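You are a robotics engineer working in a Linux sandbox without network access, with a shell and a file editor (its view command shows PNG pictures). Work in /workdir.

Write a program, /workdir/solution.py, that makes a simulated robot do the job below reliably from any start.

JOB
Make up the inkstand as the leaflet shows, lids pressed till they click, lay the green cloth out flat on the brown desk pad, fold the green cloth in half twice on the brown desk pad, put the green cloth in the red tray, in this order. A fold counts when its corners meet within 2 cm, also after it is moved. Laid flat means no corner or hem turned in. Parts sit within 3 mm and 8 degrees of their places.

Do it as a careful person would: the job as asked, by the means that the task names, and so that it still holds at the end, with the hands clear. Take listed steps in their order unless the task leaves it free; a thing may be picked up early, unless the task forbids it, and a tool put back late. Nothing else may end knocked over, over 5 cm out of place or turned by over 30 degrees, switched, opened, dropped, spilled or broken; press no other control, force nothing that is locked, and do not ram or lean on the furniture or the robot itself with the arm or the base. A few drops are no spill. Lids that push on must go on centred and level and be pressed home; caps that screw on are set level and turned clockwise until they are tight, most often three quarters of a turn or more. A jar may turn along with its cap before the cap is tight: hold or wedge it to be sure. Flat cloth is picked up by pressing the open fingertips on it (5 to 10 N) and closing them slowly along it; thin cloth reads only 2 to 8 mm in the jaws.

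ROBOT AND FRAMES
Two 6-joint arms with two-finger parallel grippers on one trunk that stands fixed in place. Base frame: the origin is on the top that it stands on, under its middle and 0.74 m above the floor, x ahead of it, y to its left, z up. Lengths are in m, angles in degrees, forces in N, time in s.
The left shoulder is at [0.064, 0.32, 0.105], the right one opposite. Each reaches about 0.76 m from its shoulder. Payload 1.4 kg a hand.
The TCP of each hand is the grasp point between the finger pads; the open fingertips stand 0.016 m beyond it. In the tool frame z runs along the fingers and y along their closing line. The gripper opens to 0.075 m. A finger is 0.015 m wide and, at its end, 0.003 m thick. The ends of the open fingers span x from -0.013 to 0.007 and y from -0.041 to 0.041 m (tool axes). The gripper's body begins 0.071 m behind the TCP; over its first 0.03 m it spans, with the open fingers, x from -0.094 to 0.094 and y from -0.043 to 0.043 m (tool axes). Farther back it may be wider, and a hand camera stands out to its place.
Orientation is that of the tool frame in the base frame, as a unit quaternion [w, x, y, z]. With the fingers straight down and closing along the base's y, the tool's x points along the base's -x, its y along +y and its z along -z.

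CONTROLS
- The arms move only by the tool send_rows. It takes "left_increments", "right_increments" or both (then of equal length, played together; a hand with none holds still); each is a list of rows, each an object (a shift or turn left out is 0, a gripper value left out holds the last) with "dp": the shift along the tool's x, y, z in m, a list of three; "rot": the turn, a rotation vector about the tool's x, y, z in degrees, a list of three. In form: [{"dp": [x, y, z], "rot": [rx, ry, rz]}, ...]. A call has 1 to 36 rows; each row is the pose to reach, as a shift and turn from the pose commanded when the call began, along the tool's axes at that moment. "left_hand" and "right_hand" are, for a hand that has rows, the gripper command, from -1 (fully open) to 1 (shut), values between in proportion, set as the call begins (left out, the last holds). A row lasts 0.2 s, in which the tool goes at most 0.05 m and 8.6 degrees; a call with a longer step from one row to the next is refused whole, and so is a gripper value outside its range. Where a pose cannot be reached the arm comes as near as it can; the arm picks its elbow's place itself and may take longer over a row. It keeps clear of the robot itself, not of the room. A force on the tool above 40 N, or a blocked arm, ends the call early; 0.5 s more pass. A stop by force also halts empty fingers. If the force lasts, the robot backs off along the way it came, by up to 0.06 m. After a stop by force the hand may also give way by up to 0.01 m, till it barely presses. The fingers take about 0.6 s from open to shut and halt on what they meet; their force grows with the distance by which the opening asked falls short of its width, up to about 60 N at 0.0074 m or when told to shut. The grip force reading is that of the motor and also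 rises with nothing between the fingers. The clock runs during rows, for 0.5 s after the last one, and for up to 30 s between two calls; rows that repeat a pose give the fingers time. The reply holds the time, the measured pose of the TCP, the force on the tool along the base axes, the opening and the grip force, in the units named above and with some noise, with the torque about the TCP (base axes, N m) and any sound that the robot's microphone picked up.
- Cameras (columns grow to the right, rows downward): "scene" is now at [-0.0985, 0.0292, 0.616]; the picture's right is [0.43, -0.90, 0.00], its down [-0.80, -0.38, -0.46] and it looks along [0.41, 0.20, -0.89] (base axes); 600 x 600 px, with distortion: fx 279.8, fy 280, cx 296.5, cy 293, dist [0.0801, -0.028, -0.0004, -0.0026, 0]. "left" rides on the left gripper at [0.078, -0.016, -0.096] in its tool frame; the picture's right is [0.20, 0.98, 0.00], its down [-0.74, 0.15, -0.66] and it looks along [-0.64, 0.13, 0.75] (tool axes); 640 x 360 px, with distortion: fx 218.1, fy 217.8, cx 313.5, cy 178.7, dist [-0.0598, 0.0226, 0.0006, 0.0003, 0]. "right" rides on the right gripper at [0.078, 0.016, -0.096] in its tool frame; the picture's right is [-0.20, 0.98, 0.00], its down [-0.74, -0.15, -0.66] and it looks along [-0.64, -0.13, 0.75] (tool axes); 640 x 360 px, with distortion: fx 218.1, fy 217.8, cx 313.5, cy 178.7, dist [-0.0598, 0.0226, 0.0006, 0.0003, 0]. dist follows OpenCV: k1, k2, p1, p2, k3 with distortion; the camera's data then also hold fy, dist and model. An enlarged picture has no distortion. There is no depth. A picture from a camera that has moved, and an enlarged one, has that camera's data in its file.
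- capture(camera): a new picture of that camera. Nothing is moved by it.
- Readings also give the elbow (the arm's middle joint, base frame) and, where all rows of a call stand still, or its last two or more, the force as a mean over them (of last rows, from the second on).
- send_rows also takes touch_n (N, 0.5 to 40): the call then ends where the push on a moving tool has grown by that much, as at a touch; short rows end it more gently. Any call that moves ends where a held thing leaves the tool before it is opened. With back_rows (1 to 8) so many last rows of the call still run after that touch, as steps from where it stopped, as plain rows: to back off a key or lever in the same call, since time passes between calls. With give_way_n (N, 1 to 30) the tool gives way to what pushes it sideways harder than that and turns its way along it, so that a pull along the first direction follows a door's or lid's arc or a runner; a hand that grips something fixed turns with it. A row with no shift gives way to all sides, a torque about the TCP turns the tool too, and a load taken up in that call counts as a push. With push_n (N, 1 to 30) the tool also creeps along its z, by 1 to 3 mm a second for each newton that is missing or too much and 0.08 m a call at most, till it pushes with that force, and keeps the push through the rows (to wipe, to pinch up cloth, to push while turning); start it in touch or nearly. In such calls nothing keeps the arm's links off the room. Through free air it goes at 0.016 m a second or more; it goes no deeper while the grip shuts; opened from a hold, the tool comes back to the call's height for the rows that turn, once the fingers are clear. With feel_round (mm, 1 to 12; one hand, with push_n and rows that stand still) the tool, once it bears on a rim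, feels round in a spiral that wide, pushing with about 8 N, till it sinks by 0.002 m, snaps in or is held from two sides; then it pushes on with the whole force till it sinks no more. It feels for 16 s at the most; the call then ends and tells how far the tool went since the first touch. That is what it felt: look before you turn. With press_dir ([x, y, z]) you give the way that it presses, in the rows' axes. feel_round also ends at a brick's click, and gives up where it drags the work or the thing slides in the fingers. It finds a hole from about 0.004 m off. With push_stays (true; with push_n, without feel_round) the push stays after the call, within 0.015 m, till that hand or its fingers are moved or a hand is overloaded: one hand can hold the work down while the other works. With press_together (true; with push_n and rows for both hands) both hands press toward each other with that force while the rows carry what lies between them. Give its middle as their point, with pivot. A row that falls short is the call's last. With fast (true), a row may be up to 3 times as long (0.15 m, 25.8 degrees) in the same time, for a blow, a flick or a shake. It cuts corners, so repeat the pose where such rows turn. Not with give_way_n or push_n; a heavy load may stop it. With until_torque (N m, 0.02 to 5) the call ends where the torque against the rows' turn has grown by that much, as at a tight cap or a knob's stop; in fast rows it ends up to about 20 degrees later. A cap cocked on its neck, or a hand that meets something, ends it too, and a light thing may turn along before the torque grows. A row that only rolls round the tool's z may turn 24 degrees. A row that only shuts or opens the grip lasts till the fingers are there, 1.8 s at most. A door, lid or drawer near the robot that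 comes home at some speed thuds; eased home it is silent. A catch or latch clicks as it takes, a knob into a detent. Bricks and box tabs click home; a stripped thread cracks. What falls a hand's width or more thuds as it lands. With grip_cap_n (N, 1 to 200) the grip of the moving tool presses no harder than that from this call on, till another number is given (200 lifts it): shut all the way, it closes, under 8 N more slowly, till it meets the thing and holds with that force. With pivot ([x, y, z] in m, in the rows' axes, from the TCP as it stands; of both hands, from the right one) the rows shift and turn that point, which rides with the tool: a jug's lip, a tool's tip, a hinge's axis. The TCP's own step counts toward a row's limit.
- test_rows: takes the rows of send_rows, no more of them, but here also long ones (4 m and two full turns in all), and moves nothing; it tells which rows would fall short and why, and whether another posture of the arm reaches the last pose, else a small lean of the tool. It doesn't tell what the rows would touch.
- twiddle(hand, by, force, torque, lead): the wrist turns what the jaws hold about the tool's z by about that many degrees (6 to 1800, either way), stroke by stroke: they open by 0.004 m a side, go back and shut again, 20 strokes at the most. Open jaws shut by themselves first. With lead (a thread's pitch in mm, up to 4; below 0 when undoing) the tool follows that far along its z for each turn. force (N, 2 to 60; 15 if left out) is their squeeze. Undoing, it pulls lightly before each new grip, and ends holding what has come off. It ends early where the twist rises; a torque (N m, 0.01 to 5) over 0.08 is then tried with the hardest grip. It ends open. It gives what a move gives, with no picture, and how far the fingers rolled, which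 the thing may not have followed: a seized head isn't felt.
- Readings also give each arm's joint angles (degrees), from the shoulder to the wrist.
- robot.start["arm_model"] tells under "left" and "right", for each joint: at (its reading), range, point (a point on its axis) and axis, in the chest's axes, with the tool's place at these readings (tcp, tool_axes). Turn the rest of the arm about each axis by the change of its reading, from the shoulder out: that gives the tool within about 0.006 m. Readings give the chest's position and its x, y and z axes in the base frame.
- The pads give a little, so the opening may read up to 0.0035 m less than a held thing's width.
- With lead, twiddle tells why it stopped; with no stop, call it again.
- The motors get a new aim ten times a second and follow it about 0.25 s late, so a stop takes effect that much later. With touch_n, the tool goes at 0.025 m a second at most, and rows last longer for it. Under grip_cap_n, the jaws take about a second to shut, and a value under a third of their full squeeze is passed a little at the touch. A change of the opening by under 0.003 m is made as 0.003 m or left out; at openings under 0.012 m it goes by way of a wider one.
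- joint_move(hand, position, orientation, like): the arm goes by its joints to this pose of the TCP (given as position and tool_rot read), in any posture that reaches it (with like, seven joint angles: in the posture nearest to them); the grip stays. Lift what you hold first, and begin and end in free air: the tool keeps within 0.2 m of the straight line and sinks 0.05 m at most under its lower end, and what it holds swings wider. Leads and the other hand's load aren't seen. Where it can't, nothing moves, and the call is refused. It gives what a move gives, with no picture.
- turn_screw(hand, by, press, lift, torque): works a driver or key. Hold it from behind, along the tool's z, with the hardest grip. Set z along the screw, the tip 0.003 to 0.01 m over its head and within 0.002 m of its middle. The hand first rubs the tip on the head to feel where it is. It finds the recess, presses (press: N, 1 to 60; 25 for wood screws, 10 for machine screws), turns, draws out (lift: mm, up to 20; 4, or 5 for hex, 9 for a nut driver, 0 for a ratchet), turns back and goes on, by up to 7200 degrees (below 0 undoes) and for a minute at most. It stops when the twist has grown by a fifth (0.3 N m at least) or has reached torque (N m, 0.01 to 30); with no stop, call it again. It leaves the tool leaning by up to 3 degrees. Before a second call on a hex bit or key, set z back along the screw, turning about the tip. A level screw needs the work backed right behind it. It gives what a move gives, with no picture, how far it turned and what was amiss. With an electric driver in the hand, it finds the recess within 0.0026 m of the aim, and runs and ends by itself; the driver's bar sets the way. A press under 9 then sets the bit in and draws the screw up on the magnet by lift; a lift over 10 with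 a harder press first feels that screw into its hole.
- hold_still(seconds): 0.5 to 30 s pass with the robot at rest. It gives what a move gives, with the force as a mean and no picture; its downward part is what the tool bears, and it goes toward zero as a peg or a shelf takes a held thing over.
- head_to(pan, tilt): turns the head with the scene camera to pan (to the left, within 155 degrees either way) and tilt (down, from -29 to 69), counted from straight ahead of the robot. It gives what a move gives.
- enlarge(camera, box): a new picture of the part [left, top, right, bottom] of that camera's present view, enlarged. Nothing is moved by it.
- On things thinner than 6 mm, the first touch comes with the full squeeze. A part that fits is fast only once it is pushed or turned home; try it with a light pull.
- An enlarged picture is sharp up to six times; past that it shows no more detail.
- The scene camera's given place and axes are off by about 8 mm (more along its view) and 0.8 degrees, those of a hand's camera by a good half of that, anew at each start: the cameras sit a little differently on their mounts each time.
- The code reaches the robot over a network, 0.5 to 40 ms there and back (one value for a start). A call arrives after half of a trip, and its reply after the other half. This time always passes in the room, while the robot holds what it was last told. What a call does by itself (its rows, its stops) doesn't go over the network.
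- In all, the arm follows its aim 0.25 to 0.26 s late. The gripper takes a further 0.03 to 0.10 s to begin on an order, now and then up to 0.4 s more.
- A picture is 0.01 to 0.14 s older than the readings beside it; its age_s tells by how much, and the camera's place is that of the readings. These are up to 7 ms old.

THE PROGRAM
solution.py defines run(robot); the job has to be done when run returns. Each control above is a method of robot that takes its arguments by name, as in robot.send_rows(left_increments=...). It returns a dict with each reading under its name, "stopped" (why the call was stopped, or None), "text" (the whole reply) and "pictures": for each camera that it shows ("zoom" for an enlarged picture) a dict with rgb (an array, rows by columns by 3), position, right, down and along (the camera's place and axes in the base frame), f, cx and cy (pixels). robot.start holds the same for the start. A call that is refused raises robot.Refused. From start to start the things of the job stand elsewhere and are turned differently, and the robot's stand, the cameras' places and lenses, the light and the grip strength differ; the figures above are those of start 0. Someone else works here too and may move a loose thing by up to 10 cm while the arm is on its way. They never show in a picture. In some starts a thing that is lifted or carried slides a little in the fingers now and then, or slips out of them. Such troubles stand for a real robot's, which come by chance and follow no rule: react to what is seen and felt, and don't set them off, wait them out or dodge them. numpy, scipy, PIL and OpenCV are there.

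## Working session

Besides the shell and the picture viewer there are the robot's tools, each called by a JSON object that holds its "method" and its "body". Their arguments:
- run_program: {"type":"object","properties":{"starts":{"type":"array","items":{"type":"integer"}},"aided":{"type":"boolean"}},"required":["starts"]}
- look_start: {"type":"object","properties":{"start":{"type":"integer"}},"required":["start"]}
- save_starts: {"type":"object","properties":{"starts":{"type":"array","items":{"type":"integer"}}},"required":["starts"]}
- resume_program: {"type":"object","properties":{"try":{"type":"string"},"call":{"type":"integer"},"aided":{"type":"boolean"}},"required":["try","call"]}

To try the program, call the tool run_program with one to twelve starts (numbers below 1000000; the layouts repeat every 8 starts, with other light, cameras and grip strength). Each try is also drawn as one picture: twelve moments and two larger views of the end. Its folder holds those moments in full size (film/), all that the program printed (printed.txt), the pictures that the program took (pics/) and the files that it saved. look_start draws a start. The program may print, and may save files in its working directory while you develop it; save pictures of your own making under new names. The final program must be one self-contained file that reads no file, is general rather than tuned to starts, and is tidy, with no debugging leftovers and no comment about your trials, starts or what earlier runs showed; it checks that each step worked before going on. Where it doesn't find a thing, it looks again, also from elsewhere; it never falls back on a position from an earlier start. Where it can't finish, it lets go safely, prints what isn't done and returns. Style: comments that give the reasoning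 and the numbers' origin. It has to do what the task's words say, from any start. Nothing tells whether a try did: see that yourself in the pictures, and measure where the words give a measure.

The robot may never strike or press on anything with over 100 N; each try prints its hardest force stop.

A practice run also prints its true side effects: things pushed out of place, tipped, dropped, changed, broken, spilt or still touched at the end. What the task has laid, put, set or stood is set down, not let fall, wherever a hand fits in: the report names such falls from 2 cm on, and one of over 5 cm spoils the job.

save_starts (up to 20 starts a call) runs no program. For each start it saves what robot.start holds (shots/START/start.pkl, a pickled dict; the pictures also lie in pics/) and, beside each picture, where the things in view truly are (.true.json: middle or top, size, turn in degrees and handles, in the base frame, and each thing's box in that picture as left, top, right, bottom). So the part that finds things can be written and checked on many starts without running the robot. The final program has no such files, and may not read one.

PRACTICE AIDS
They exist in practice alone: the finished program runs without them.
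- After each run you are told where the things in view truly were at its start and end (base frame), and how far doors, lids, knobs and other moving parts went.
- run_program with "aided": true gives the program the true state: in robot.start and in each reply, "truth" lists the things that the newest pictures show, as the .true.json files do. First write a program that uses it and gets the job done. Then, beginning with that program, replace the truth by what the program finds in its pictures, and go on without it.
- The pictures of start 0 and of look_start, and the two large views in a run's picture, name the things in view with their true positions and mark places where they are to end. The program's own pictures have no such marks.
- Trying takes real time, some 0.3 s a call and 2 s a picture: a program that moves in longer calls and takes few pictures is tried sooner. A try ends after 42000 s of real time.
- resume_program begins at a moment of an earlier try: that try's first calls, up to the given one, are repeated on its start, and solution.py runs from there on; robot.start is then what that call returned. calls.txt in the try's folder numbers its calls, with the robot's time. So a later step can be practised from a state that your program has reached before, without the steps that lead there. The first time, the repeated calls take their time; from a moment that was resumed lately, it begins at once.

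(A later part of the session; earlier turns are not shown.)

View /workdir/runs/116_start205/film.png

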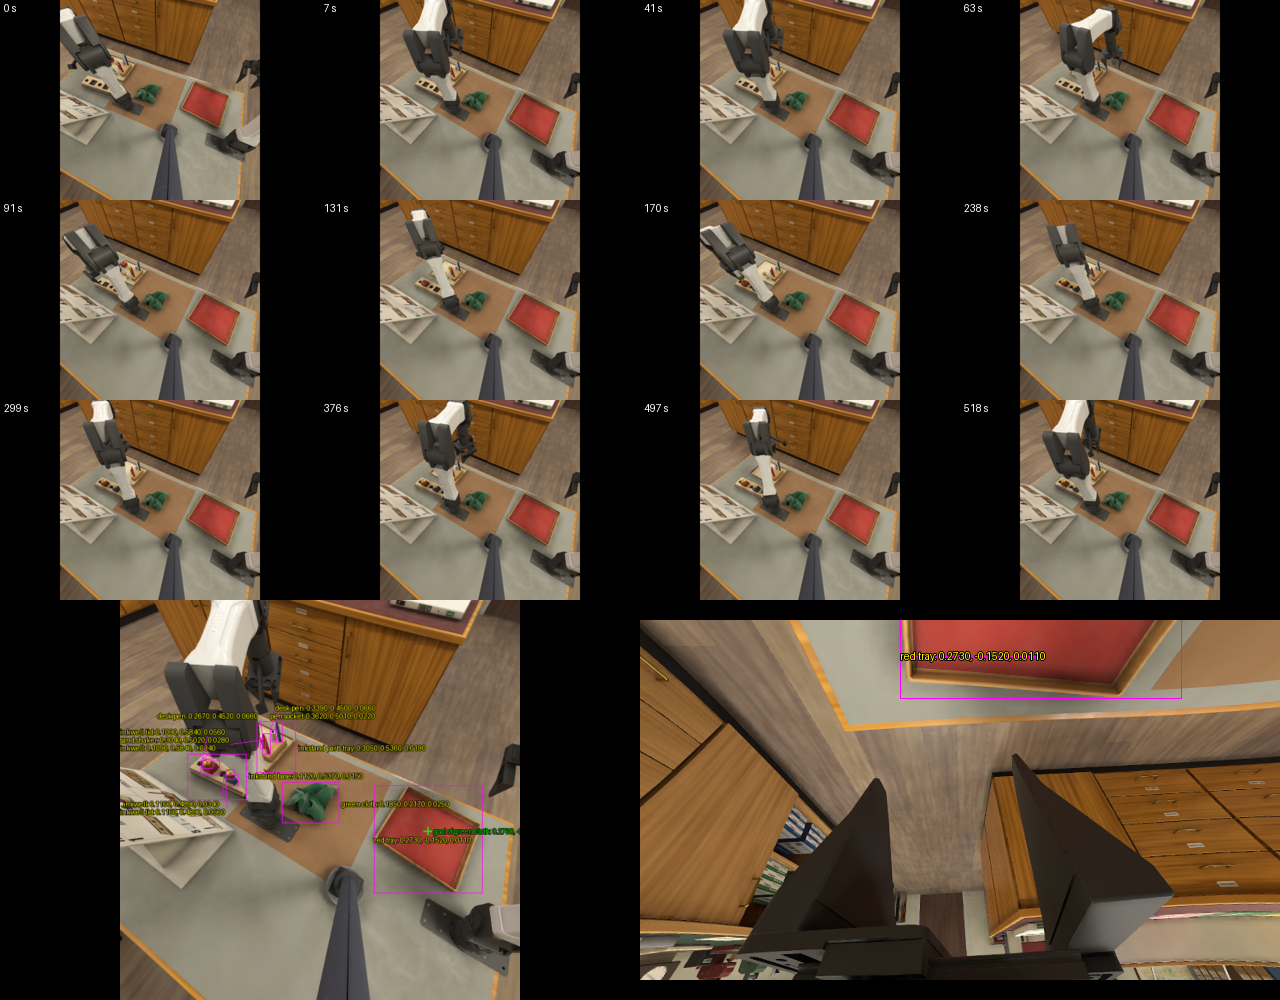

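```bash
cd /workdir; cat src/m_cloth.py src/n_cloth.py
```

```text
# ------------------------------------------------------------------ cloth

CLOTH_SIDE = 0.31
CLOTH_PLAN = Plan((-0.08, -0.36), (0.50, 0.52), 0.001)
GATHER = 0.045  # the opening from which a pinch begins
NIP = 0.0004  # this opening holds a ridge of cloth with some 10 N; shut hard, the fingers mat its layers together
EMPTY = 0.0008  # half of what one layer reads between shut fingers
HEAP = 0.24 * CLOTH_SIDE ** 2  # the most that a crumpled cloth covers
STRIDE = 0.002  # between the points of an outline of the cloth


def behind_robot(rig, view, z):
    """The cells of the plan that the robot hides, or nearly hides, from its head."""
    robot = behind(view, np.r_[rig.left.posture.balls, rig.right.posture.balls, POLE[:8], FOOT_PLATE], 0.015)
    return sample(robot, view.project(at(CLOTH_PLAN.xy, z))) > 0


def cloth_in(rig, view, z, hidden):
    """The cells of the plan that show cloth in a picture.

    In any light, green is 1.26 times as high against red on grey things as on the pad, and 2 times
    on the cloth. Its sheen is grey, so grey counts where nothing but the pad could be in view.
    """
    uv, pad = view.project(at(CLOTH_PLAN.xy, z)), rig.model['pad']
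    rgb, seen = sample(blur(view.rgb, 1.0), uv) + 0.1, view.inside(uv)
    bare = (np.abs((CLOTH_PLAN.xy - pad[:2]) @ rot('z', pad[2])[:2, :2]).max(-1) < PAD_SIDE / 2 - 0.006) & seen & ~hidden
    ratio = rgb[..., 1] / rgb[..., 0]
    if bare.any() and np.percentile(ratio[bare], 3) < 0.86:
        rig.pad_colour = np.median(rgb[bare & (ratio < 1.08 * np.percentile(ratio[bare], 3))], 0)
    red, green, _ = rig.pad_colour
    sure = rgb[..., 1] > 1.40 * green / red * rgb[..., 0] + 1.5
    sheen = bare & (ratio > 1.16 * green / red) & (rgb[..., 0] < 0.8 * red)
    mask = ndimage.binary_opening(seen & (sure | sheen), iterations=1)
    return largest(ndimage.binary_closing(mask, iterations=2), sure)


class Patch:
    """The cloth as the head sees it, taken to lie at the height z."""

    def __init__(self, rig, z=0.002):
        points = None
        for _ in range(2):
            self.view = rig.look(points, 14)
            self.hidden = behind_robot(rig, self.view, z)
            mask = cloth_in(rig, self.view, z, self.hidden)
            if mask.sum() * CLOTH_PLAN.cell ** 2 < 0.03 * CLOTH_SIDE ** 2:
                raise Trouble('the cloth is not to be seen')
            points = at(CLOTH_PLAN.xy[mask][::37], z)
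        self.trace(ndimage.binary_fill_holes(mask), CLOTH_PLAN.picture(self.view, z)[0][..., 1])

    def trace(self, mask, light):
        """Find the outline, and the creases: where the shading changes by 2.5 % a millimetre."""
        self.mask, self.area = mask, mask.sum() * CLOTH_PLAN.cell ** 2
        self.middle = CLOTH_PLAN.xy[mask].mean(0)
        self.depth = ndimage.distance_transform_edt(mask) * CLOTH_PLAN.cell
        self.creased = ndimage.gaussian_gradient_magnitude(np.log(light + 5), 1.3) > 0.025
        contour = cv2.findContours(mask.astype(np.uint8), cv2.RETR_EXTERNAL, cv2.CHAIN_APPROX_NONE)[0][0]
        rim = ndimage.gaussian_filter1d(CLOTH_PLAN.place(contour[:, 0]), 1.0, axis=0, mode='wrap')
        way = np.r_[0, np.cumsum(length(np.diff(rim, axis=0)))]
        self.rim = np.stack([np.interp(np.arange(0, way[-1], STRIDE), way, part) for part in rim.T], -1)

    def stretch(self, i, j):
        """The outline from its point i on to j."""
        return np.roll(self.rim, -i, 0)[:(j - i) % len(self.rim) + 1]

    def roughness(self, i, j):
        """The creased share of the 25 mm of cloth that border a stretch of the outline."""
        band = (self.depth > 0.006) & (self.depth < 0.025)
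        near = cdist(CLOTH_PLAN.xy[band][::3], self.stretch(i, j)[::4]).min(1) < 0.025
        return self.creased[band][::3][near].mean()

    def legs(self, reach):
        n = round(reach / STRIDE)
        return np.roll(self.rim, -n, 0) - self.rim, np.roll(self.rim, n, 0) - self.rim

    def angles(self, reach):
        """The inner angle of the outline at each of its points, between legs of this length."""
        ahead, back = (np.degrees(np.arctan2(leg[:, 1], leg[:, 0])) for leg in self.legs(reach))
        return (back - ahead) % 360

    def cornerness(self, i):
        """Up to 1 for a true corner lying flat: folds are rounded, and meet a hem at any angle."""
        near, far = self.angles(0.012)[i], self.angles(0.03)[i]
        square = np.exp(-((near - 97) / 22) ** 2 - ((far - 93) / 16) ** 2)
        return max(square, 0.4 * (near < 90 and far < 90))

    def vertices(self, widest=150):
        angle = (self.angles(0.012) + self.angles(0.03)) / 2
        return np.flatnonzero((angle == ndimage.minimum_filter1d(angle, 17, mode='wrap')) & (angle < widest))

    def within(self, point, depth):
        """The nearest place that lies this far inside the outline."""
        inside = CLOTH_PLAN.xy[self.depth >= depth]
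        return inside[length(inside - point).argmin()]

    def along_hem(self, i, way, depth=0.009):
        """Places for two fingertips just inside the outline, from its point i on (way: 1 or -1)."""
        outer = self.within(self.rim[i % len(self.rim)], depth)
        ahead = np.roll(self.rim, -i, 0)[::way]
        inner = self.within(ahead[np.argmax(length(ahead - outer) > GATHER)], depth)
        return outer, outer + GATHER * unit(inner - outer)

    def bulge(self, i, way):
        """How far the next 6 cm of the outline stray from a straight line."""
        leg = np.roll(self.rim, -i, 0)[::way][3:30]
        return np.ptp(leg @ toward(heading(leg[-1] - leg[0]) + 90))

    def hems(self):
        """Stretches (doubt, i, j) of the outline that may be a hem lying open: long, straight, smooth, from a corner."""
        bends = cv2.approxPolyDP(self.rim.astype(np.float32), 0.007, True)[:, 0]
        ends, found = list(self.vertices(145)), []
        ends += [i for i in cdist(bends, self.rim).argmin(1) if length(self.rim[ends] - self.rim[i]).min() > 0.025]
        for i, j in itertools.permutations(ends, 2):
            stretch, chord = self.stretch(i, j), self.rim[j] - self.rim[i]
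            if length(chord) > 0.09 and len(stretch) * STRIDE < 1.4 * length(chord):
                crooked = np.ptp(stretch @ toward(heading(chord) + 90))
                whole = abs(length(chord) - CLOTH_SIDE) < 0.017 and crooked < 0.015 and self.area > 0.6 * CLOTH_SIDE ** 2
                misfit = np.interp(length(chord), [0.09, 0.16, 0.31, 0.33, 0.36], [3.5, 2, 0, 0, 4])
                found.append((misfit - 4 * whole + crooked / 0.02 + 8 * self.roughness(i, j)
                              - 1.5 * (self.cornerness(i) + self.cornerness(j)), i, j))
        return sorted(found)

    def far_edge(self, width, slack=0.035):
        """The right and left ends of a straight edge of this width that faces away from the robot, if there is one."""
        found, corners = [], self.vertices(130)
        for i in corners:
            for j in corners:
                edge, way = self.rim[j] - self.rim[i], (j - i) % len(self.rim) * STRIDE
                if abs(length(edge) - width) < slack and way < 1.12 * length(edge) and abs(heading(edge) - 90) < 45:
                    found.append((abs(length(edge) - width), i, j))
        return self.rim[list(min(found)[1:])] if found else None

    def onto_far_edge(self, ends):
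        """Two points shifted along x onto the line that fits the far edge between them, where no hand hides it."""
        columns = np.flatnonzero(self.mask.any(0))
        edge = CLOTH_PLAN.xy[-1 - self.mask[::-1, columns].argmax(0), columns]
        edge = edge[(edge[:, 1] > ends[0, 1] + 0.04) & (edge[:, 1] < ends[1, 1] - 0.025)]
        slope, offset = stats.theilslopes(edge[:, 0], edge[:, 1])[:2]
        return np.c_[offset + slope * ends[:, 1], ends[:, 1]]

    def far_corners(self):
        return self.rim[(self.rim @ [[1, 1], [-1, 1]]).argmax(0)]

    def near_corners(self):
        return self.rim[(self.rim @ [[-1, -1], [-1, 1]]).argmax(0)]

    def in_plain_view(self, points):
        return sample(self.hidden.astype(np.float32), CLOTH_PLAN.pixel(points)) == 0

    def quadrangle(self):
        """Corners of the four straight sides that fit the outline: near left, near right, far right, far left."""
        box = cv2.boxPoints(cv2.minAreaRect(self.rim.astype(np.float32))).astype(float)
        out = unit(box - np.roll(box, 1, 0)) + unit(box - np.roll(box, -1, 0))
        corners = box[np.argsort([(heading(v) - 90) % 360 for v in out])]
        for _ in range(3):
            nearest = np.where(self.in_plain_view(self.rim), self.off_sides(corners).argmin(0), 4)
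            if np.bincount(nearest, minlength=4)[:4].min() < 5:
                break
            lines = [cv2.fitLine(self.rim[nearest == k] * 1000, cv2.DIST_L1, 0, 0.01, 0.01).ravel() for k in range(4)]
            lines = np.array([[-dy, dx, (dy * x - dx * y) / 1000] for dx, dy, x, y in lines], float)
            crossings = np.cross(np.roll(lines, 1, 0), lines)
            corners = crossings[:, :2] / crossings[:, 2:]
        return corners

    def bluntness(self):
        """By how much the outline falls short of each of those corners."""
        return cdist(self.quadrangle(), self.rim).min(1)

    def off_sides(self, corners):
        """Distances of the outline's points from each side of a polygon."""
        sides, ways = np.roll(corners, -1, 0) - corners, self.rim - corners[:, None]
        share = np.clip(np.einsum('kni,ki->kn', ways, sides) / length(sides)[:, None] ** 2, 0, 1)
        return length(ways - share[..., None] * sides[:, None])




# --------------------------------------------------------- handling cloth

SCOOP_TILT = 50  # degrees from upright, as far as the hand's body allows


def scooping(arm, flip=0.0):
    """The tilt of a hand that has scooped up an edge and turned it over by this share of half a turn.

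    The left wrist runs out of roll first, and makes up for it by leaning.
    """
    return (20 * flip, -SCOOP_TILT + 5 * flip, -135 * flip) if arm.side == 'left' else (0, SCOOP_TILT, 175 * flip)


def sole(R):
    """From the TCP to the middle of the line on which the ends of the fingers bear."""
    return R @ [np.interp(-R[2, 0], [-0.09, 0.09], [HEEL, TOE]), 0, TIP]


def standing(point, R):
    return np.asarray(point, float) - sole(R), R


def compromise(wishes, before=None, beside=None):
    """Turns (rotation vectors) away from the wished poses that give the arms room, and the poses then.

    wishes gives each arm's (point, R); the turns are kept small and near to those before.
    A single arm makes room for the other as it stands, or for the posture beside that it is to take.
    """
    idle = [beside or arm.other.posture for arm in wishes if arm.other not in wishes]
    before = np.zeros(3 * len(wishes)) if before is None else before

    @functools.lru_cache(None)
    def posture(arm, *vector):
        return Posture(arm, standing(wishes[arm][0], turn(vector) @ wishes[arm][1]))

    def postures(x):
        return [posture(arm, *vector) for arm, vector in zip(wishes, x.reshape(-1, 3))]

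    def room(x):
        both = postures(x)
        return np.concatenate([each.room for each in both] + [[Posture.apart(*both, *idle)]])

    def misfit(x):
        return np.r_[x / 40, (x - before) / 60, np.logaddexp(0, 5 * (0.8 - room(x)))]

    x, rng = descend(misfit, before), np.random.default_rng(0)
    for _ in range(12):
        if room(x).min() < 0.7:  # caught in a corner
            x = min(x, descend(misfit, before + rng.normal(0, 15, len(x))), key=lambda x: length(misfit(x)))
    if room(x).min() < 0.6: LOG('tight', [w[0] for w in wishes.values()], x.round(), np.argmin(room(x)), 'room %.2f' % room(x).min())
    if room(x).min() < 0.4:
        raise Trouble('the arms have no room')
    return x, [each.pose for each in postures(x)]


def carry(rig, routes, step=0.025, beside=None):
    """Lead the fingertips along routes of (x, y, z, yaw) and maybe a new tilt, leaning no more than the arms need."""
    routes = {arm: np.array([[*station, *arm.tilt][:7] for station in [[*arm.spot, arm.yaw], *route]], float)
              for arm, route in routes.items()}
    counts = np.max([length(np.diff(route, axis=0) / ([0.03, 0.03, 0.04] + 4 * [20])) for route in routes.values()], 0)
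    fine = [np.concatenate([np.linspace(a, b, int(n) + 2)[1:] for a, b, n in zip(route, route[1:], counts)])
            for route in routes.values()]
    turns = np.concatenate([turn_of(arm.goal[1] @ down(arm.yaw, *arm.tilt).T) for arm in routes])
    stations = []
    for points in zip(*fine):
        turns, poses = compromise({arm: (p[:3], down(*p[3:])) for arm, p in zip(routes, points)}, turns, beside)
        stations.append(poses)
    for arm, route in routes.items():
        arm.yaw, *arm.tilt = route[-1, 3:]
    return rig.travel(dict(zip(routes, zip(*stations))), step, free=False)


def carry_between(rig, way, step=0.025):
    """Lead both hands as one through stations of (x, y, z, span, turn): their middle, distance and turn from y."""
    now = wrap(heading(rig.left.spot - rig.right.spot) - 90)
    return carry(rig, {arm: [[*([x, y] + k * span / 2 * toward(turned + 90)), z, arm.yaw + turned - now,
                              *(scooping(arm, *flip) if flip else ())] for x, y, z, span, turned, *flip in way]
                       for arm, k in ((rig.left, 1), (rig.right, -1))}, step)


def shift(rig, moves, step=0.012, beside=None):
    return carry(rig, {arm: [[*(arm.spot + move), arm.yaw]] for arm, move in moves.items()}, step, beside)


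def lift_off(rig, arms):
    shift(rig, {arm: 0.05 * UP for arm in arms}, 0.02)


class Stance:
    """A way for a hand to stand on the cloth, with one open fingertip on outer and the other toward a heading.

    On spread cloth the inner finger stays (meet 1), so that the rest lies as it was seen;
    on a heap the fingers meet halfway (meet 0), or they would dig into more layers.
    """

    def __init__(self, arm, outer, direction, pitch, meet, cost):
        self.arm, self.pitch, self.meet = arm, pitch, meet
        self.spot, self.ridge = (outer + share * GATHER / 2 * toward(direction) for share in (1, 1 + meet))
        self.yaw = arm.outward(self.spot) + wrap(direction + 90 - arm.outward(self.spot), 180)
        self.inner, R = np.sign(toward(self.yaw + 90) @ toward(direction)), down(self.yaw, pitch)
        self.open = Posture(arm, standing(at(self.spot, -0.005), R), GATHER)
        self.shut = Posture(arm, standing(at(self.ridge, -0.005), R), 0.0)
        room = min(min(each.room.min(), each.apart(arm.other.posture) - 0.5) for each in (self.open, self.shut))
        self.cost = cost + (pitch / 60) ** 2 + 4 * max(0, 1.2 - room)
        if arm.side == 'left':  # folded up beside its foot, this arm mostly fails to raise a ridge
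            self.cost += np.interp(self.spot[0], [0.13, 0.2], [2, 0])


def stances_on(arm, patch, i, way):
    """Stances for pinching an end of a hem. A ridge forms most surely across a hem, least so on the bias."""
    corner = patch.angles(0.03)[i] < 150
    outer, inner = patch.along_hem(i + (0 if corner else 6 * way), way)
    along = heading(inner - outer)
    choices = [(along, patch.bulge(i, way) / 0.005), (along + 90 * way, 1.0)]
    if corner:
        across = wrap(heading(patch.along_hem(i, -way)[1] - outer) - along)
        choices[1:] = [(along + np.clip(across, -95, 95), 0.6 + patch.bulge(i, -way) / 0.01), (along + across / 2, 1.0)]
    meet = int(patch.area > HEAP)
    best = [min((Stance(arm, outer, direction, pitch, meet, cost) for pitch in range(-32, 50, 8)), key=lambda each: each.cost)
            for direction, cost in choices]
    return [each for each in best if each.cost < 3.5]


def set_down(rig, wishes, force):
    poses = dict(zip(wishes, compromise(wishes)[1]))
    for arm, pose in poses.items():
        arm.go(*pose, opening=arm.opening)
    low = compromise({arm: (at(point, 0.007), R) for arm, (point, R) in wishes.items()})[1]
    rig.travel({arm: [standing(at(point, z), R if arm.opening > 0.01 else pose[1]) for z in (0.025, 0.007)]
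                for (arm, (point, R)), pose in zip(wishes.items(), low)}, 0.015)
    for arm in wishes:
        press(arm, force)


def work_fingers(rig, arms, opening, meet, step, rest=0, cap=200):
    """Open or shut pressing fingers; meet 1 keeps the inner one still, 0 their middle.

    They go in steps, because a lower layer of cloth only follows fingers that are slow.
    """
    starts = {arm: (*arm.goal, arm.opening) for arm in arms}
    steps = max(1, int(np.ceil(max(abs(arm.opening - opening) for arm in arms) / step)))
    for share in np.arange(1, steps + 1) / steps:
        closed = {arm: share * (start[2] - opening) for arm, start in starts.items()}
        poses = {arm: [(p + meet * arm.inner * R[:, 1] * closed[arm] / 2, R)] for arm, (p, R, _) in starts.items()}
        openings = {arm: start[2] - closed[arm] for arm, start in starts.items()}
        for _ in range(3):
            try:
                rig.play(poses, openings, rest=rest, free=False, grip_cap_n=cap)
                break
            except Trouble:  # a ridge that collapses between the fingers is taken for a thing lost
                pass


def pinch(stance):
    """Press the open fingertips on the cloth, shut them on a ridge of it and raise that a little."""
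    arm = stance.arm
    arm.yaw, arm.tilt, arm.inner, arm.opening = stance.yaw, (stance.pitch, 0, 0), stance.inner, GATHER
    if not arm.rig.rehearsing: LOG('stance', arm.side, stance.spot, 'cost %.2f yaw %.0f pitch %.0f' % (stance.cost, stance.yaw, stance.pitch))
    set_down(arm.rig, {arm: (at(stance.spot, 0.08), stance.open.pose[1])}, 7)
    work_fingers(arm.rig, [arm], 0.012, stance.meet, 0.012)
    work_fingers(arm.rig, [arm], NIP, 0, 0.012, cap=15)  # so small an opening is only met by a hand at rest
    arm.move(arm.goal[0] + 0.015 * UP, step=0.004)
    if not arm.rig.rehearsing: LOG('pinched', arm.width, arm.SQ)
    check_hold([arm])


def stroke_corner(rig, corner, inward, bluntness):
    """Open a corner that a crease keeps turned over: one finger holds the cloth, the other sweeps out over it.

    The hand leans by 3 degrees, so that the sweeping finger lifts off; else it drags the cloth along.
    """
    outer = corner + (bluntness + 0.018 - GATHER) * toward(inward)
    stance = min((Stance(arm, outer, inward, pitch, 1, 0) for arm in rig.arms for pitch in range(-32, 50, 8)),
                 key=lambda each: each.cost)
    arm, R = stance.arm, turn(at(3 * toward(inward + 90), 0)) @ stance.shut.pose[1]
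    arm.yaw, *arm.tilt = *angles_of(R), 0
    arm.inner, arm.opening = stance.inner, 0.004; LOG('stroke', arm.side, corner, bluntness, stance.cost)
    set_down(rig, {arm: (at(stance.ridge, 0.04), R)}, 5)
    work_fingers(rig, [arm], bluntness + 0.03, 1, 0.01)
    lift_off(rig, [arm])


def holds(arm):
    return arm.opening < 2 * NIP and arm.width > EMPTY


def check_hold(arms):
    if not all(map(holds, arms)):
        raise Trouble('a hand does not hold the cloth')


def let_go(rig, arms, opening=0.04):
    rig.play({arm: [arm.goal] * 3 for arm in arms}, {arm: opening for arm in arms}, rest=0)
    lift_off(rig, arms)


def slide(rig, spots, pivot, goal, angle):
    """Press the hands on their spots of the cloth and draw it over the desk.

    Its point pivot comes to the goal while it turns by the angle. The hands lean from the start as
    they must at the end, and part a little, which keeps the cloth between them taut. The soft
    wrists trail; part of that is made up for, and the rest they catch up as they slowly ease off.
    """
    for arm, spot in spots.items():
        arm.yaw, arm.tilt, arm.opening = arm.outward(spot) - angle / 2, (0, 0, 0), 0.004
    places = np.linspace([*pivot, 0], [*goal, angle], 2 + int(abs(angle) / 12))
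    for where in places[[-1, 0]]:
        wishes = {arm: (placed(at(spot - pivot, 0), where), down(arm.yaw + where[2], *arm.tilt)) for arm, spot in spots.items()}
        for arm, (_, R) in zip(spots, compromise(wishes)[1]):
            arm.yaw, *arm.tilt = *angles_of(rot('z', -where[2]) @ R), 0
    set_down(rig, {arm: (at(spot, 0.04), down(arm.yaw, *arm.tilt)) for arm, spot in spots.items()}, 6); f0 = [(arm.spot - at(spots[arm], 0)) * 1000 for arm in spots]
    middle = np.mean(list(spots.values()), 0)
    carry(rig, {arm: [[*placed(at(spot - pivot + 0.003 * unit(spot - middle), arm.spot[2] - 0.001), where), arm.yaw + where[2]]
                      for where in places[1:]] for arm, spot in spots.items()}, 0.008); f1 = [np.r_[(arm.read[0] - arm.aim[0])[:2] * 1000, arm.force[2]] for arm in spots]
    lags = {arm: at(0.6 * (arm.aim[0] - arm.read[0]), 0) for arm in spots}
    shift(rig, lags, 0.002)
    shift(rig, {arm: at(-lag / 2, 0.005) for arm, lag in lags.items()}, 0.001)
    lift_off(rig, spots); LOG('   slide', *np.round(f0), '|', *np.round(f1), [np.round(arm.tilt) for arm in spots])


def scoop(rig, sides):
    """Take the cloth by its faces where it juts over the desk's edge; sides gives each hand's y of its edge.

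    The lower finger dives past the edge, reaches 25 mm under all layers, rises with them and moves a little
    way in over the desk.
    """
    width = np.ptp(list(sides.values()))  # on narrow cloth the upper fingers would meet
    opening, under = np.interp(width, [0.15, 0.18], [0.06, FULL_OPENING]), min(0.025, (width - 0.098) / 2)
    for arm in sides:
        arm.yaw, arm.tilt, arm.opening = 0.0, scooping(arm), opening
    wishes = {arm: (np.array([rig.brink + 0.02, y, 0.02]), down(0, *arm.tilt)) for arm, y in sides.items()}
    stations = {}
    for (arm, y), (_, R) in zip(sides.items(), compromise(wishes)[1]):
        arm.inner = -np.sign(R[2, 1])
        toe, slant = R @ [0.007, arm.inner * opening / 2, TIP], min(0, R[0, 2] / R[2, 2])
        stations[arm] = [([rig.brink + x + slant * min(z, 0), y + MIRROR[arm.side] * inward, z] - toe, R) for x, inward, z in
                         [(0.012, -0.018, 0.015), (0.008, -0.012, -0.026), (0.005, under, -0.033), (0.003, under, 0.004),
                          (-0.002, under, 0.004)]]
        arm.go(*stations[arm].pop(0), opening=opening)
    rig.travel({arm: way[:2] for arm, way in stations.items()}, 0.008); ims = [HANDS(rig)]
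    rig.travel({arm: way[2:] for arm, way in stations.items()}, 0.008); ims += [HANDS(rig)]
    work_fingers(rig, list(sides), 0.0, 1, 0.016, 1); ims += [HANDS(rig)]; SAVE('scoop', np.hstack(ims))
    LOG('scoop', [arm.width for arm in sides])
    check_hold(sides)


def slip_out(rig, arms):
    """Let go of scooped cloth; the lower fingers leave sideways, so that their pulls cancel."""
    for arm in arms:
        arm.inner = -np.sign(arm.goal[1][2, 1])
    work_fingers(rig, arms, 0.02, 1, 0.02, 1)
    shift(rig, {arm: at(-MIRROR[arm.side] * 0.035 * toward(arm.yaw + 90), 0.003) for arm in arms})
    lift_off(rig, arms)


def put_down(rig):
    """After a mishap, lay whatever hangs from the hands on the pad, and free them."""
    holding = [arm for arm in rig.arms if holds(arm) and arm.tips[2] > 0.04]
    withdraw(rig, [arm for arm in rig.arms if arm not in holding])
    if holding:
        move = rig.model['pad'][:2] + [0.08, -0.04] - np.mean([arm.spot[:2] for arm in holding], 0)
        with contextlib.suppress(Trouble):
            shift(rig, {arm: at(move, max(0, 0.15 - arm.spot[2])) for arm in holding}, 0.025)
        with contextlib.suppress(Trouble):
            shift(rig, {arm: (0.012 - arm.spot[2]) * UP for arm in holding}, 0.025)
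            if holding[0].opening < NIP / 2:
                slip_out(rig, holding)
        withdraw(rig, holding)


def withdraw(rig, arms):
    """Open the hands and take them aside; an arm that is in the other's way gets a second turn."""
    for arm in 2 * list(arms):
        with contextlib.suppress(Trouble):
            if arm.opening < 0.03:
                arm.grip(0.03)
        with contextlib.suppress(Trouble):
            if arm.tips[2] < 0.045:
                arm.move(arm.goal[0] + (0.06 - arm.tips[2]) * unit(UP - arm.goal[1][:, 2]))
        with contextlib.suppress(Trouble):
            step_aside(rig, [arm])
```

```bash
cd /workdir && cat src/p_fold.py
```

```text
# ------------------------------------------- spreading, folding and stowing

HALF = CLOTH_SIDE / 2


def inspect(rig):
    step_aside(rig)
    return PATCH(rig, 'p')


def lane(rig):
    """The y along which the spread cloth keeps clear of the things on either side of the pad."""
    return rig.model['pad'][1] - 0.015


def pad_front(rig):
    return rig.model['pad'][0] + PAD_SIDE / 2


def take_far_edge(rig, width, y, jut):
    """Slide the cloth until its far edge juts over the desk's, and scoop up both ends of that edge.

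    Cloth follows a pull but not a push, so no end is moved back. An overhang droops and then cannot
    be measured, so the last pull starts from a place seen, and is nearly straight.
    Returns the distance of the hands, and how far the cloth reaches out beside the right and the left one.
    """
    patch = inspect(rig)
    ends, pulls = patch.far_edge(width), 0
    if ends is None:
        raise Trouble('the cloth shows no straight edge')
    for first in (True, False, False, False, False):
        LOG('ends', ends.ravel())
        jutting = ends[:, 0] > rig.brink + (0.002 if pulls < 2 else -0.004)
        if jutting.all():
            break
        way = heading(ends[1] - ends[0])
        spots = ends + np.outer([1, -1], toward(way)) * 0.022 + 0.05 * toward(way + 90)
        if first and abs(way - 90) > 8:
            x = max(rig.brink - 0.025, ends[:, 0].max())
        else:
            x, pulls = rig.brink + (0.012 if pulls else jut), pulls + 1
        ends[jutting, 0] = x
        slide(rig, dict(zip(rig.arms, spots)), ends.mean(0), [x, y if first else ends[:, 1].mean()],
              90 - heading(ends[1] - ends[0]))
        patch = inspect(rig)
        ends = patch.far_corners()
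    else:
        raise Trouble('the cloth does not slide')
    across = CLOTH_PLAN.xy[patch.mask & (np.abs(CLOTH_PLAN.xy[..., 0] - rig.brink + 0.008) < 0.003), 1]
    scoop(rig, {rig.right: across.min(), rig.left: across.max()})
    right, left = rig.right.spot, rig.left.spot
    return length(left - right), (right[1] - across.min(), across.max() - left[1])


def lead_of_edge(rig, span):
    """How far the scooped edge reaches out beyond the fingers."""
    middle = (rig.left.spot + rig.right.spot) / 2
    rim = PATCH(rig, 'held', z=middle[2]).rim - middle[:2]
    return np.clip(np.mean([rim[np.abs(rim[:, 1] - k * (span / 2 - 0.02)) < 0.008, 0].max() for k in (1, -1)]), 0, 0.03)


def draw_in(rig, patch):
    """Pull cloth that hangs over the desk's edge back onto the pad; if it is spread, by its near side."""
    ends = patch.quadrangle()[[1, 0]]
    way = heading(ends[1] - ends[0])
    near = pad_front(rig) + 0.004 - CLOTH_SIDE
    if patch.area > 0.6 * CLOTH_SIDE ** 2 and ends[:, 0].max() > near + 0.008:
        spots = ends + np.outer([0.025, -0.04], toward(way)) + 0.06 * toward(way - 90)
        spots = dict(zip(rig.arms, [patch.within(spot, 0.015) for spot in spots]))
        return slide(rig, spots, ends.mean(0), [near, lane(rig)], 90 - way)
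    spots = [patch.within([rig.brink - 0.16, patch.middle[1] + side], 0.015) for side in (-0.11, 0.11)]
    room_for_both = spots[1][1] - spots[0][1] > 0.13
    spots = dict(zip(rig.arms, spots)) if room_for_both else {rig.right: patch.within(np.mean(spots, 0), 0.015)}
    slide(rig, spots, patch.middle, [patch.middle[0] - 0.07, lane(rig) - 0.02], 0)


def hanging_yaw(yaw):
    """The nearest yaw that both wrists can keep while the cloth hangs between them."""
    return np.clip(yaw, -30, 50)


def tauten(rig, place):
    """Lift the cloth and draw the hands apart until it pulls, or as far as a hem reaches; returns their distance.

    The pull is lost in the joints' friction, but the soft arms then trail by more than their usual 1.5 mm.
    """
    left, right = rig.left, rig.right
    least = np.clip(length(left.spot - right.spot) - 0.01, 0.085, 0.24)
    turned = wrap(heading(left.spot - right.spot) - 90)
    carry(rig, {arm: [[*arm.spot[:2], 0.12, arm.yaw],
                      [*(place + [0, -MIRROR[arm.side] * least / 2, 0]), hanging_yaw(arm.yaw - turned)]]
                for arm in rig.arms}); f0 = []
    for span in np.arange(least + 0.005, CLOTH_SIDE - 0.02, 0.01):
        carry_between(rig, [(*place, span, 0)])
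        check_hold(rig.arms)
        lag = sum(MIRROR[arm.side] * (arm.read[0] - arm.aim[0])[1] for arm in rig.arms); f0.append(round(lag * 1000, 1))
        if lag > 0.004:
            break
    if not rig.rehearsing: LOG('   tauten %.3f -> %.3f' % (least, span), f0)
    return max(least, span - 0.012)


def stances_on_hem(rig, patch, tried, turn):
    """Stances for the two hands on the ends of the likeliest hem, the farther one first.

    A hem that is turned from y by about this angle is preferred, and so is one that was not tried before.
    """
    stances, options = functools.lru_cache(None)(stances_on), []
    for doubt, i, j in patch.hems():
        if sum(option[0] < doubt for option in options) >= 12:
            break
        if patch.area > HEAP:  # what was held last lies near, and may be twisted
            doubt += np.interp(patch.rim[[i, j], 0], [rig.brink - 0.25, rig.brink - 0.19], [1, 0]).sum()
        for one, other, flipped in (((i, 1), (j, -1), 0), ((j, -1), (i, 1), 0.5)):
            turned = wrap(heading(patch.rim[one[0]] - patch.rim[other[0]]) - 90)
            if abs(turned) > 110:
                continue
            for left, right in itertools.product(stances(rig.left, patch, *one), stances(rig.right, patch, *other)):
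                again = sum(max(length(left.spot - a), length(right.spot - b)) < 0.025 for a, b in tried)
                twist = max(abs(each.yaw - turned - hanging_yaw(each.yaw - turned)) for each in (left, right))
                options.append((doubt + flipped + 2 * again + (left.cost + right.cost) / 2 + (twist / 70) ** 2
                                + ((abs(turned) - turn) / (40 if turn or patch.area < HEAP else 100)) ** 2
                                + (max(0, 1 - left.shut.apart(right.shut)) / 2) ** 2
                                + (max(0, 0.12 - length(left.ridge - right.ridge)) / 0.035) ** 2, left, right))
    for c, left, right in sorted(options, key=lambda option: option[0])[:12]:
        tried.append((left.spot, right.spot))
        both = (left, right) if left.spot[0] > right.spot[0] + 0.1 else (right, left)
        LOG('option', left.spot.round(3), right.spot.round(3), '%.1f %.1f %.1f = %.1f' % (left.cost, right.cost, left.shut.apart(right.shut), c))
        if rig.can_do(lambda: pull_open(rig, *both)):
            return both
    raise Trouble('the hands cannot get at the cloth')


def make_room(rig, first, second):
    """Lean the hand that has pinched away from where the other will, and draw it back no more than it must."""
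    nearest = min(second.open, second.shut, key=first.shut.apart)
    for back in np.arange(0, 0.1, 0.015):
        move = at(back * unit(first.ridge - second.ridge), back / 3)
        with contextlib.suppress(Trouble):
            wish = (first.arm.spot + move, down(first.yaw, first.pitch))
            if length(compromise({first.arm: wish}, beside=nearest)[0]) < 45:
                break
    else:
        raise Trouble('the hands are in each other\'s way')
    shift(rig, {first.arm: move}, beside=nearest)


def pull_open(rig, first, second):
    """Pinch both ends of a hem, hang the cloth over the desk's edge and drag it in, which smooths its far half."""
    pinch(first)
    make_room(rig, first, second)
    pinch(second)
    y = lane(rig) - 0.015
    span = tauten(rig, np.array([rig.brink - 0.06, y, 0.32]))
    way = [(0.035, 0.28), (0.04, 0.12), (-0.04, 0.04), (-0.20, 0.04), (-0.24, 0.08), (-0.285, 0.02)]
    carry_between(rig, [(rig.brink + x, y, z, span, 0) for x, z in way])
    let_go(rig, rig.arms)


def iron(rig, y, span):
    """Lift the scooped cloth, let its free hem down beyond the desk's edge, and begin to drag it in.

    The face that lay up then rubs on the desk, which opens what was turned over onto it.
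    """
    way = [(0, 0.05), (-0.03, 0.20), (0.012, 0.31), (0.04, 0.295), (0.03, 0.25)]
    carry_between(rig, [(rig.brink + x, y, z, span, 0) for x, z in way])
    carry_between(rig, [(pad_front(rig) - 0.068, y, 0.25, span, 0)], step=0.015)


def hang_out(rig, width):
    """Lift the cloth by its far corners until the near ones fall open, and lay it down outward.

    The hem must trail as it lands, or it tucks under; so the cloth is laid too far out, to be drawn in next.
    """
    y, near, far = lane(rig), FOOT['left'][0] + 0.14, rig.brink + 0.05  # no nearer can the left hand be held that high
    span, _ = take_far_edge(rig, width, y, 0.016)
    iron(rig, y, span)
    carry_between(rig, [(near + 0.03, y, 0.26, span, 0), (near, y, 0.325, span, 0)], step=0.015)
    rig.robot.hold_still(seconds=1.5); SEE(rig, 'hang', HB - [0.15, 0, 0])
    way = [(near, 0.295), (near + 0.08, 0.262), (far - 0.025, 0.045), (far, 0.008)]
    carry_between(rig, [(x, y, z, span, 0) for x, z in way], step=0.015)
    check_hold(rig.arms)
    slip_out(rig, rig.arms)


def is_oblong(patch, along_x, along_y, slack):
    """Whether the outline, as far as it is in view, has four straight sides of these lengths and sharp corners."""
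    q = patch.quadrangle()
    seen = patch.in_plain_view(q)
    off = (length(q - np.roll(q, -1, 0)) - [along_y, along_x] * 2) * np.where(seen & np.roll(seen, -1), 1, 0.6)
    blunt = patch.bluntness()[seen].max()
    ragged = patch.off_sides(q).min(0)[patch.in_plain_view(patch.rim)].max()
    LOG('oblong off', (off * 1000).round(), 'blunt', (patch.bluntness() * 1000).round(), 'ragged %.0f' % (ragged * 1000), 'skew %.1f' % wrap(heading(q[0] + q[3] - q[1] - q[2]) - heading(q[2] + q[3] - q[0] - q[1]) - 90), q.mean(0))
    return max(np.ptp(off) / 1.7, abs(off.mean()), blunt, ragged) < slack


def layers_meet(patch):
    """Whether the layers lie neatly at the near right corner: no edge or hump shows more than 12 mm inside."""
    near = length(CLOTH_PLAN.xy - patch.near_corners()[0]) < 0.06
    LOG('layers', (patch.creased & near & (patch.depth > 0.012)).sum(), 'pleat', (patch.creased & (patch.depth > 0.02)).sum())
    return (patch.creased & near & (patch.depth > 0.012)).sum() < 120  # cells; an edge is three wide


def is_pleated(patch):
    """Whether a crease runs right across. It would open as the cloth is carried, and push one corner out."""
    return (patch.creased & (patch.depth > 0.02)).sum() > 500


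def spread_out(rig):
    """Work on the cloth, whatever its state, until it lies flat on the pad.

    There the left shoulder hides one corner, so that one is judged before the cloth is drawn in.
    """
    tried, hung, blunt, unstroked = [], 0, np.inf, []
    for slack in np.r_[[0.01] * 16, np.linspace(0.01, 0.018, 34)]:  # wavy hems stray by up to 8 mm
        earlier, blunt = blunt, np.inf
        try:
            patch = inspect(rig); MARK(rig, 'spread%d' % _calls[0])
            width, corner, ears = 0, np.inf, []
            if patch.area > 0.6 * CLOTH_SIDE ** 2:
                edge, q, short = patch.far_edge(CLOTH_SIDE, 0.08), patch.quadrangle(), patch.bluntness()
                width, corner = 0 if edge is None else length(edge[1] - edge[0]), min(earlier, short[0])
                ears = [k for k in unstroked if slack < short[k] < 0.03 and patch.in_plain_view(q)[k]
                        and q[k, 0] < rig.brink - 0.01 and length(q[k] - q[k ^ 1]) > CLOTH_SIDE - 0.02]
            flat = corner < slack and is_oblong(patch, CLOTH_SIDE, CLOTH_SIDE, slack); LOG('corner %.3f width %.3f' % (corner, width))
            if flat and patch.far_corners()[:, 0].mean() < pad_front(rig) + 0.015:
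                return
            if patch.middle[1] < rig.model['pad'][1] - PAD_SIDE / 2 + 0.03:
                fetch_back(rig, patch)
            elif ears:
                unstroked.remove(ears[0])
                stroke_corner(rig, q[ears[0]], heading(patch.middle - q[ears[0]]), short[ears[0]])
                blunt = corner
            elif flat or (patch.rim[:, 0] > rig.brink - 0.003).sum() * STRIDE > (0.06 if width else 0.02):
                draw_in(rig, patch)
                blunt = corner
            elif width and hung < (2 if width > CLOTH_SIDE - 0.008 else 1):
                hung, unstroked = hung + 1, [0, 1, 2, 3]
                hang_out(rig, width)
            elif patch.area < HEAP and patch.middle[0] < rig.brink - 0.2:  # too near for the left hand
                slide(rig, {rig.right: patch.middle}, patch.middle, [rig.brink - 0.14, lane(rig) - 0.02], 0)
            else:
                # A strip that is turned in along one side stays so until the cloth is hung by a side.
                turned, hung, unstroked = 90 if hung and width < CLOTH_SIDE - 0.008 else 0, 0, [2, 3]
                both = stances_on_hem(rig, patch, tried, turned); SHOWP(patch, 'q', [s.spot for s in both])
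                pull_open(rig, *both)
        except MISHAPS as trouble:
            LOG('TROUBLE', trouble, WHERE(trouble))
            put_down(rig)
    raise Trouble('the cloth does not come to lie flat')


def fetch_back(rig, patch):
    """Lift the cloth from where it lies beside the pad, as in the tray, and lower it onto the pad."""
    outer = patch.within(patch.middle, 0.6 * patch.depth.max())
    pinch(min((Stance(rig.right, outer - GATHER / 2 * toward(way), way, pitch, 0, 0)
               for way in (0, 90) for pitch in range(-16, 50, 8)), key=lambda each: each.cost))
    shift(rig, {rig.right: 0.27 * UP}, 0.025)
    put_down(rig)


def fold_once(rig):
    """Fold the flat cloth in half.

    Hung over the desk's edge and dragged in, its free half comes to lie smooth; the held edge is then
    brought out again to where the free one is seen, so the fingers let go just as they took hold.
    """
    y = lane(rig)
    span, beside = take_far_edge(rig, CLOTH_SIDE, y, 0.016)
    lead = lead_of_edge(rig, span); LOG('lead', lead, span, beside)
    iron(rig, y, span)
    carry_between(rig, [(pad_front(rig) - back, y, z, span, 0) for back, z in [(0.145, 0.16), (0.125, 0.055)]], step=0.015)
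    check_hold(rig.arms)
    ends = PATCH(rig, 'half').far_edge(CLOTH_SIDE - 0.015)
    LOG('half', None if ends is None else ends.ravel())
    if ends is None:
        raise Trouble('the lower half does not lie smooth')
    turned = heading(ends[1] - ends[0]) - 90
    ends[0] = ends[1] - max(length(ends[1] - ends[0]), CLOTH_SIDE - 0.004) * toward(turned + 90)  # a finger may hide this end
    aside = (beside[0] - beside[1]) / 2
    carry_between(rig, [(*placed([-0.045 - lead, aside, 0.026], [*ends.mean(0), turned]), span + 0.003, turned)], step=0.01)
    ends = PATCH(rig, 'again').onto_far_edge(ends); LOG('again', ends.ravel())  # the lower half creeps along with the upper
    turned = heading(ends[1] - ends[0]) - 90
    way = [(0, 0.026), (0.007, 0.008)]  # the held edge recedes by 4 mm as it falls, and the lower creeps on by 3
    carry_between(rig, [(*placed([x - lead, aside, z], [*ends.mean(0), turned]), span + 0.003, turned)
                        for x, z in way], step=0.01)
    rig.look(); CLOTH('down')
    slip_out(rig, rig.arms)
    patch = inspect(rig)
    if not is_oblong(patch, HALF, CLOTH_SIDE, 0.015):
        raise Trouble('the corners of the first fold do not meet')
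    return patch


def turn_round(rig, patch, reach, angle, goal):
    """Give the folded cloth a quarter turn, the hands pressing on two spots that lie at reach from its middle."""
    q = patch.quadrangle()
    middle, turned = q.mean(0), heading(q[0] + q[3] - q[1] - q[2]) - 90
    spots = placed(at(np.outer([-1, 1], reach), 0), [*middle, turned])[:, :2]
    slide(rig, dict(zip(rig.arms, spots)), middle, goal, angle - turned)


def fold_again(rig):
    """Fold the doubled cloth, whose open side is on the right, by turning its far half over onto the near one.

    Its layers would shift if it hung free, so the near half stays down; it is only dragged out to where
    the left hand can reach it.
    """
    if not layers_meet(inspect(rig)):
        raise Trouble('the corners of the first fold do not meet')
    y = lane(rig) - 0.075
    span, beside = take_far_edge(rig, HALF, y, 0.02)
    lead = lead_of_edge(rig, span); LOG('lead', lead, span, beside)
    span += 0.005  # a slack edge curls, which stiffens the cloth behind it into a pleat
    carry_between(rig, [(rig.brink + 0.01, y, 0.05, span, 0, 0), (rig.brink + 0.04, y, 0.11, span, 0, 0.35)], step=0.012)
    x, y = Patch(rig).near_corners().mean(0); CLOTH('dragged')
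    arch = [(0.19, 0.105, 0.48), (0.14, 0.09, 0.6), (0.085, 0.055, 0.8)]  # on this way the fold only ever rolls inward
    carry_between(rig, [(x + out, y, z, span, 0, flip) for out, z, flip in arch], step=0.012)
    check_hold(rig.arms)
    ends = PATCH(rig, 'half').near_corners(); LOG('near', ends.ravel())
    turned = heading(ends[1] - ends[0]) - 90 - 3  # the left hand leans, so its end lands 7 mm farther on
    goal = placed([lead + 0.002, beside[0] + span / 2 - 0.004, 0], [*ends[0], turned])[:2]
    arch = [(0.025, 0.025, 0.95), (0, 0.009, 1)]
    carry_between(rig, [(*(goal + out * toward(turned)), z, span, turned, flip) for out, z, flip in arch], step=0.012)
    rig.look(); CLOTH('down')
    slip_out(rig, rig.arms)
    patch = inspect(rig); SPREAD('fold2')
    if not (layers_meet(patch) and is_oblong(patch, HALF, HALF, 0.014)) or is_pleated(patch):
        raise Trouble('the corners of the second fold do not meet')
    return patch


def stow(rig):
    """Carry the folded cloth to the tray by an open side, so that its corners stay clamped together."""
    y = lane(rig) - 0.05
    span, _ = take_far_edge(rig, HALF, y, 0.024)
    carry_between(rig, [(rig.brink - 0.04, y, 0.19, span, 0)])
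    tray = find_tray(rig)
    for _ in range(3):  # the tray may have been moved meanwhile
        carry_between(rig, [(*placed([-0.085, 0, 0.19], tray), span, tray[2])])
        before, tray = tray, find_tray(rig); SAVE('tray', rig.look().rgb)
        if length(tray[:2] - before[:2]) < 0.02:
            break
    way = [(-0.085, 0.155), (-0.025, 0.12), (0.055, 0.035), (0.08, 0.016)]
    carry_between(rig, [(*placed([x, 0, z], before), span, before[2]) for x, z in way], step=0.015)
    check_hold(rig.arms)
    slip_out(rig, rig.arms)
    step_aside(rig)
    patch = PATCH(rig, 'end', z=0.012); SPREAD('end')
    inside = np.abs((patch.rim - before[:2]) @ rot('z', before[2])[:2, :2]).max() < 0.125
    if not (is_oblong(patch, HALF, HALF, 0.025) and inside):
        raise Trouble('the cloth does not lie folded in the tray')


# ---------------------------------------------------------------- the job

def do_job(rig, steps):
    """Do the steps in their order, and keep in steps those that are still to do."""
    calibrate(rig); LOG('pad', rig.model['pad']); MARK(rig, 'cal')
    Inkstand(rig).make_up()
    cloth_steps = steps[1:]
    rig.brink = find_brink(rig); LOG('pad', rig.model['pad'], rig.brink); MARK(rig, 'ink')
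    for tries_left in range(7, -1, -1):
        try:
            steps[:] = cloth_steps
            find_tray(rig)
            spread_out(rig); MARK(rig, 'flat%d' % tries_left)
            steps.pop(0)
            turn_round(rig, fold_once(rig), [0, 0.11], -90, [rig.brink - 0.19, lane(rig) - 0.03]); MARK(rig, 'turned%d' % tries_left)
            turn_round(rig, fold_again(rig), [0.044, 0.044], 90, [rig.brink - 0.13, lane(rig) - 0.04]); MARK(rig, 'square%d' % tries_left)
            steps.pop(0)
            stow(rig)
            steps.pop(0)
            return
        except MISHAPS as trouble:
            LOG('TROUBLE', trouble, WHERE(trouble))
            if not tries_left:
                raise
            put_down(rig)


def main(robot):
    rig = Rig(Spy(robot))
    steps = ['make up the inkstand', 'lay the cloth out flat', 'fold the cloth twice', 'put the cloth in the tray']
    try:
        do_job(rig, steps)
    except MISHAPS as trouble:
        print('Not done: %s (%s).' % (', '.join(steps), trouble))
        put_down(rig) if rig.brink else withdraw(rig, rig.arms)
```

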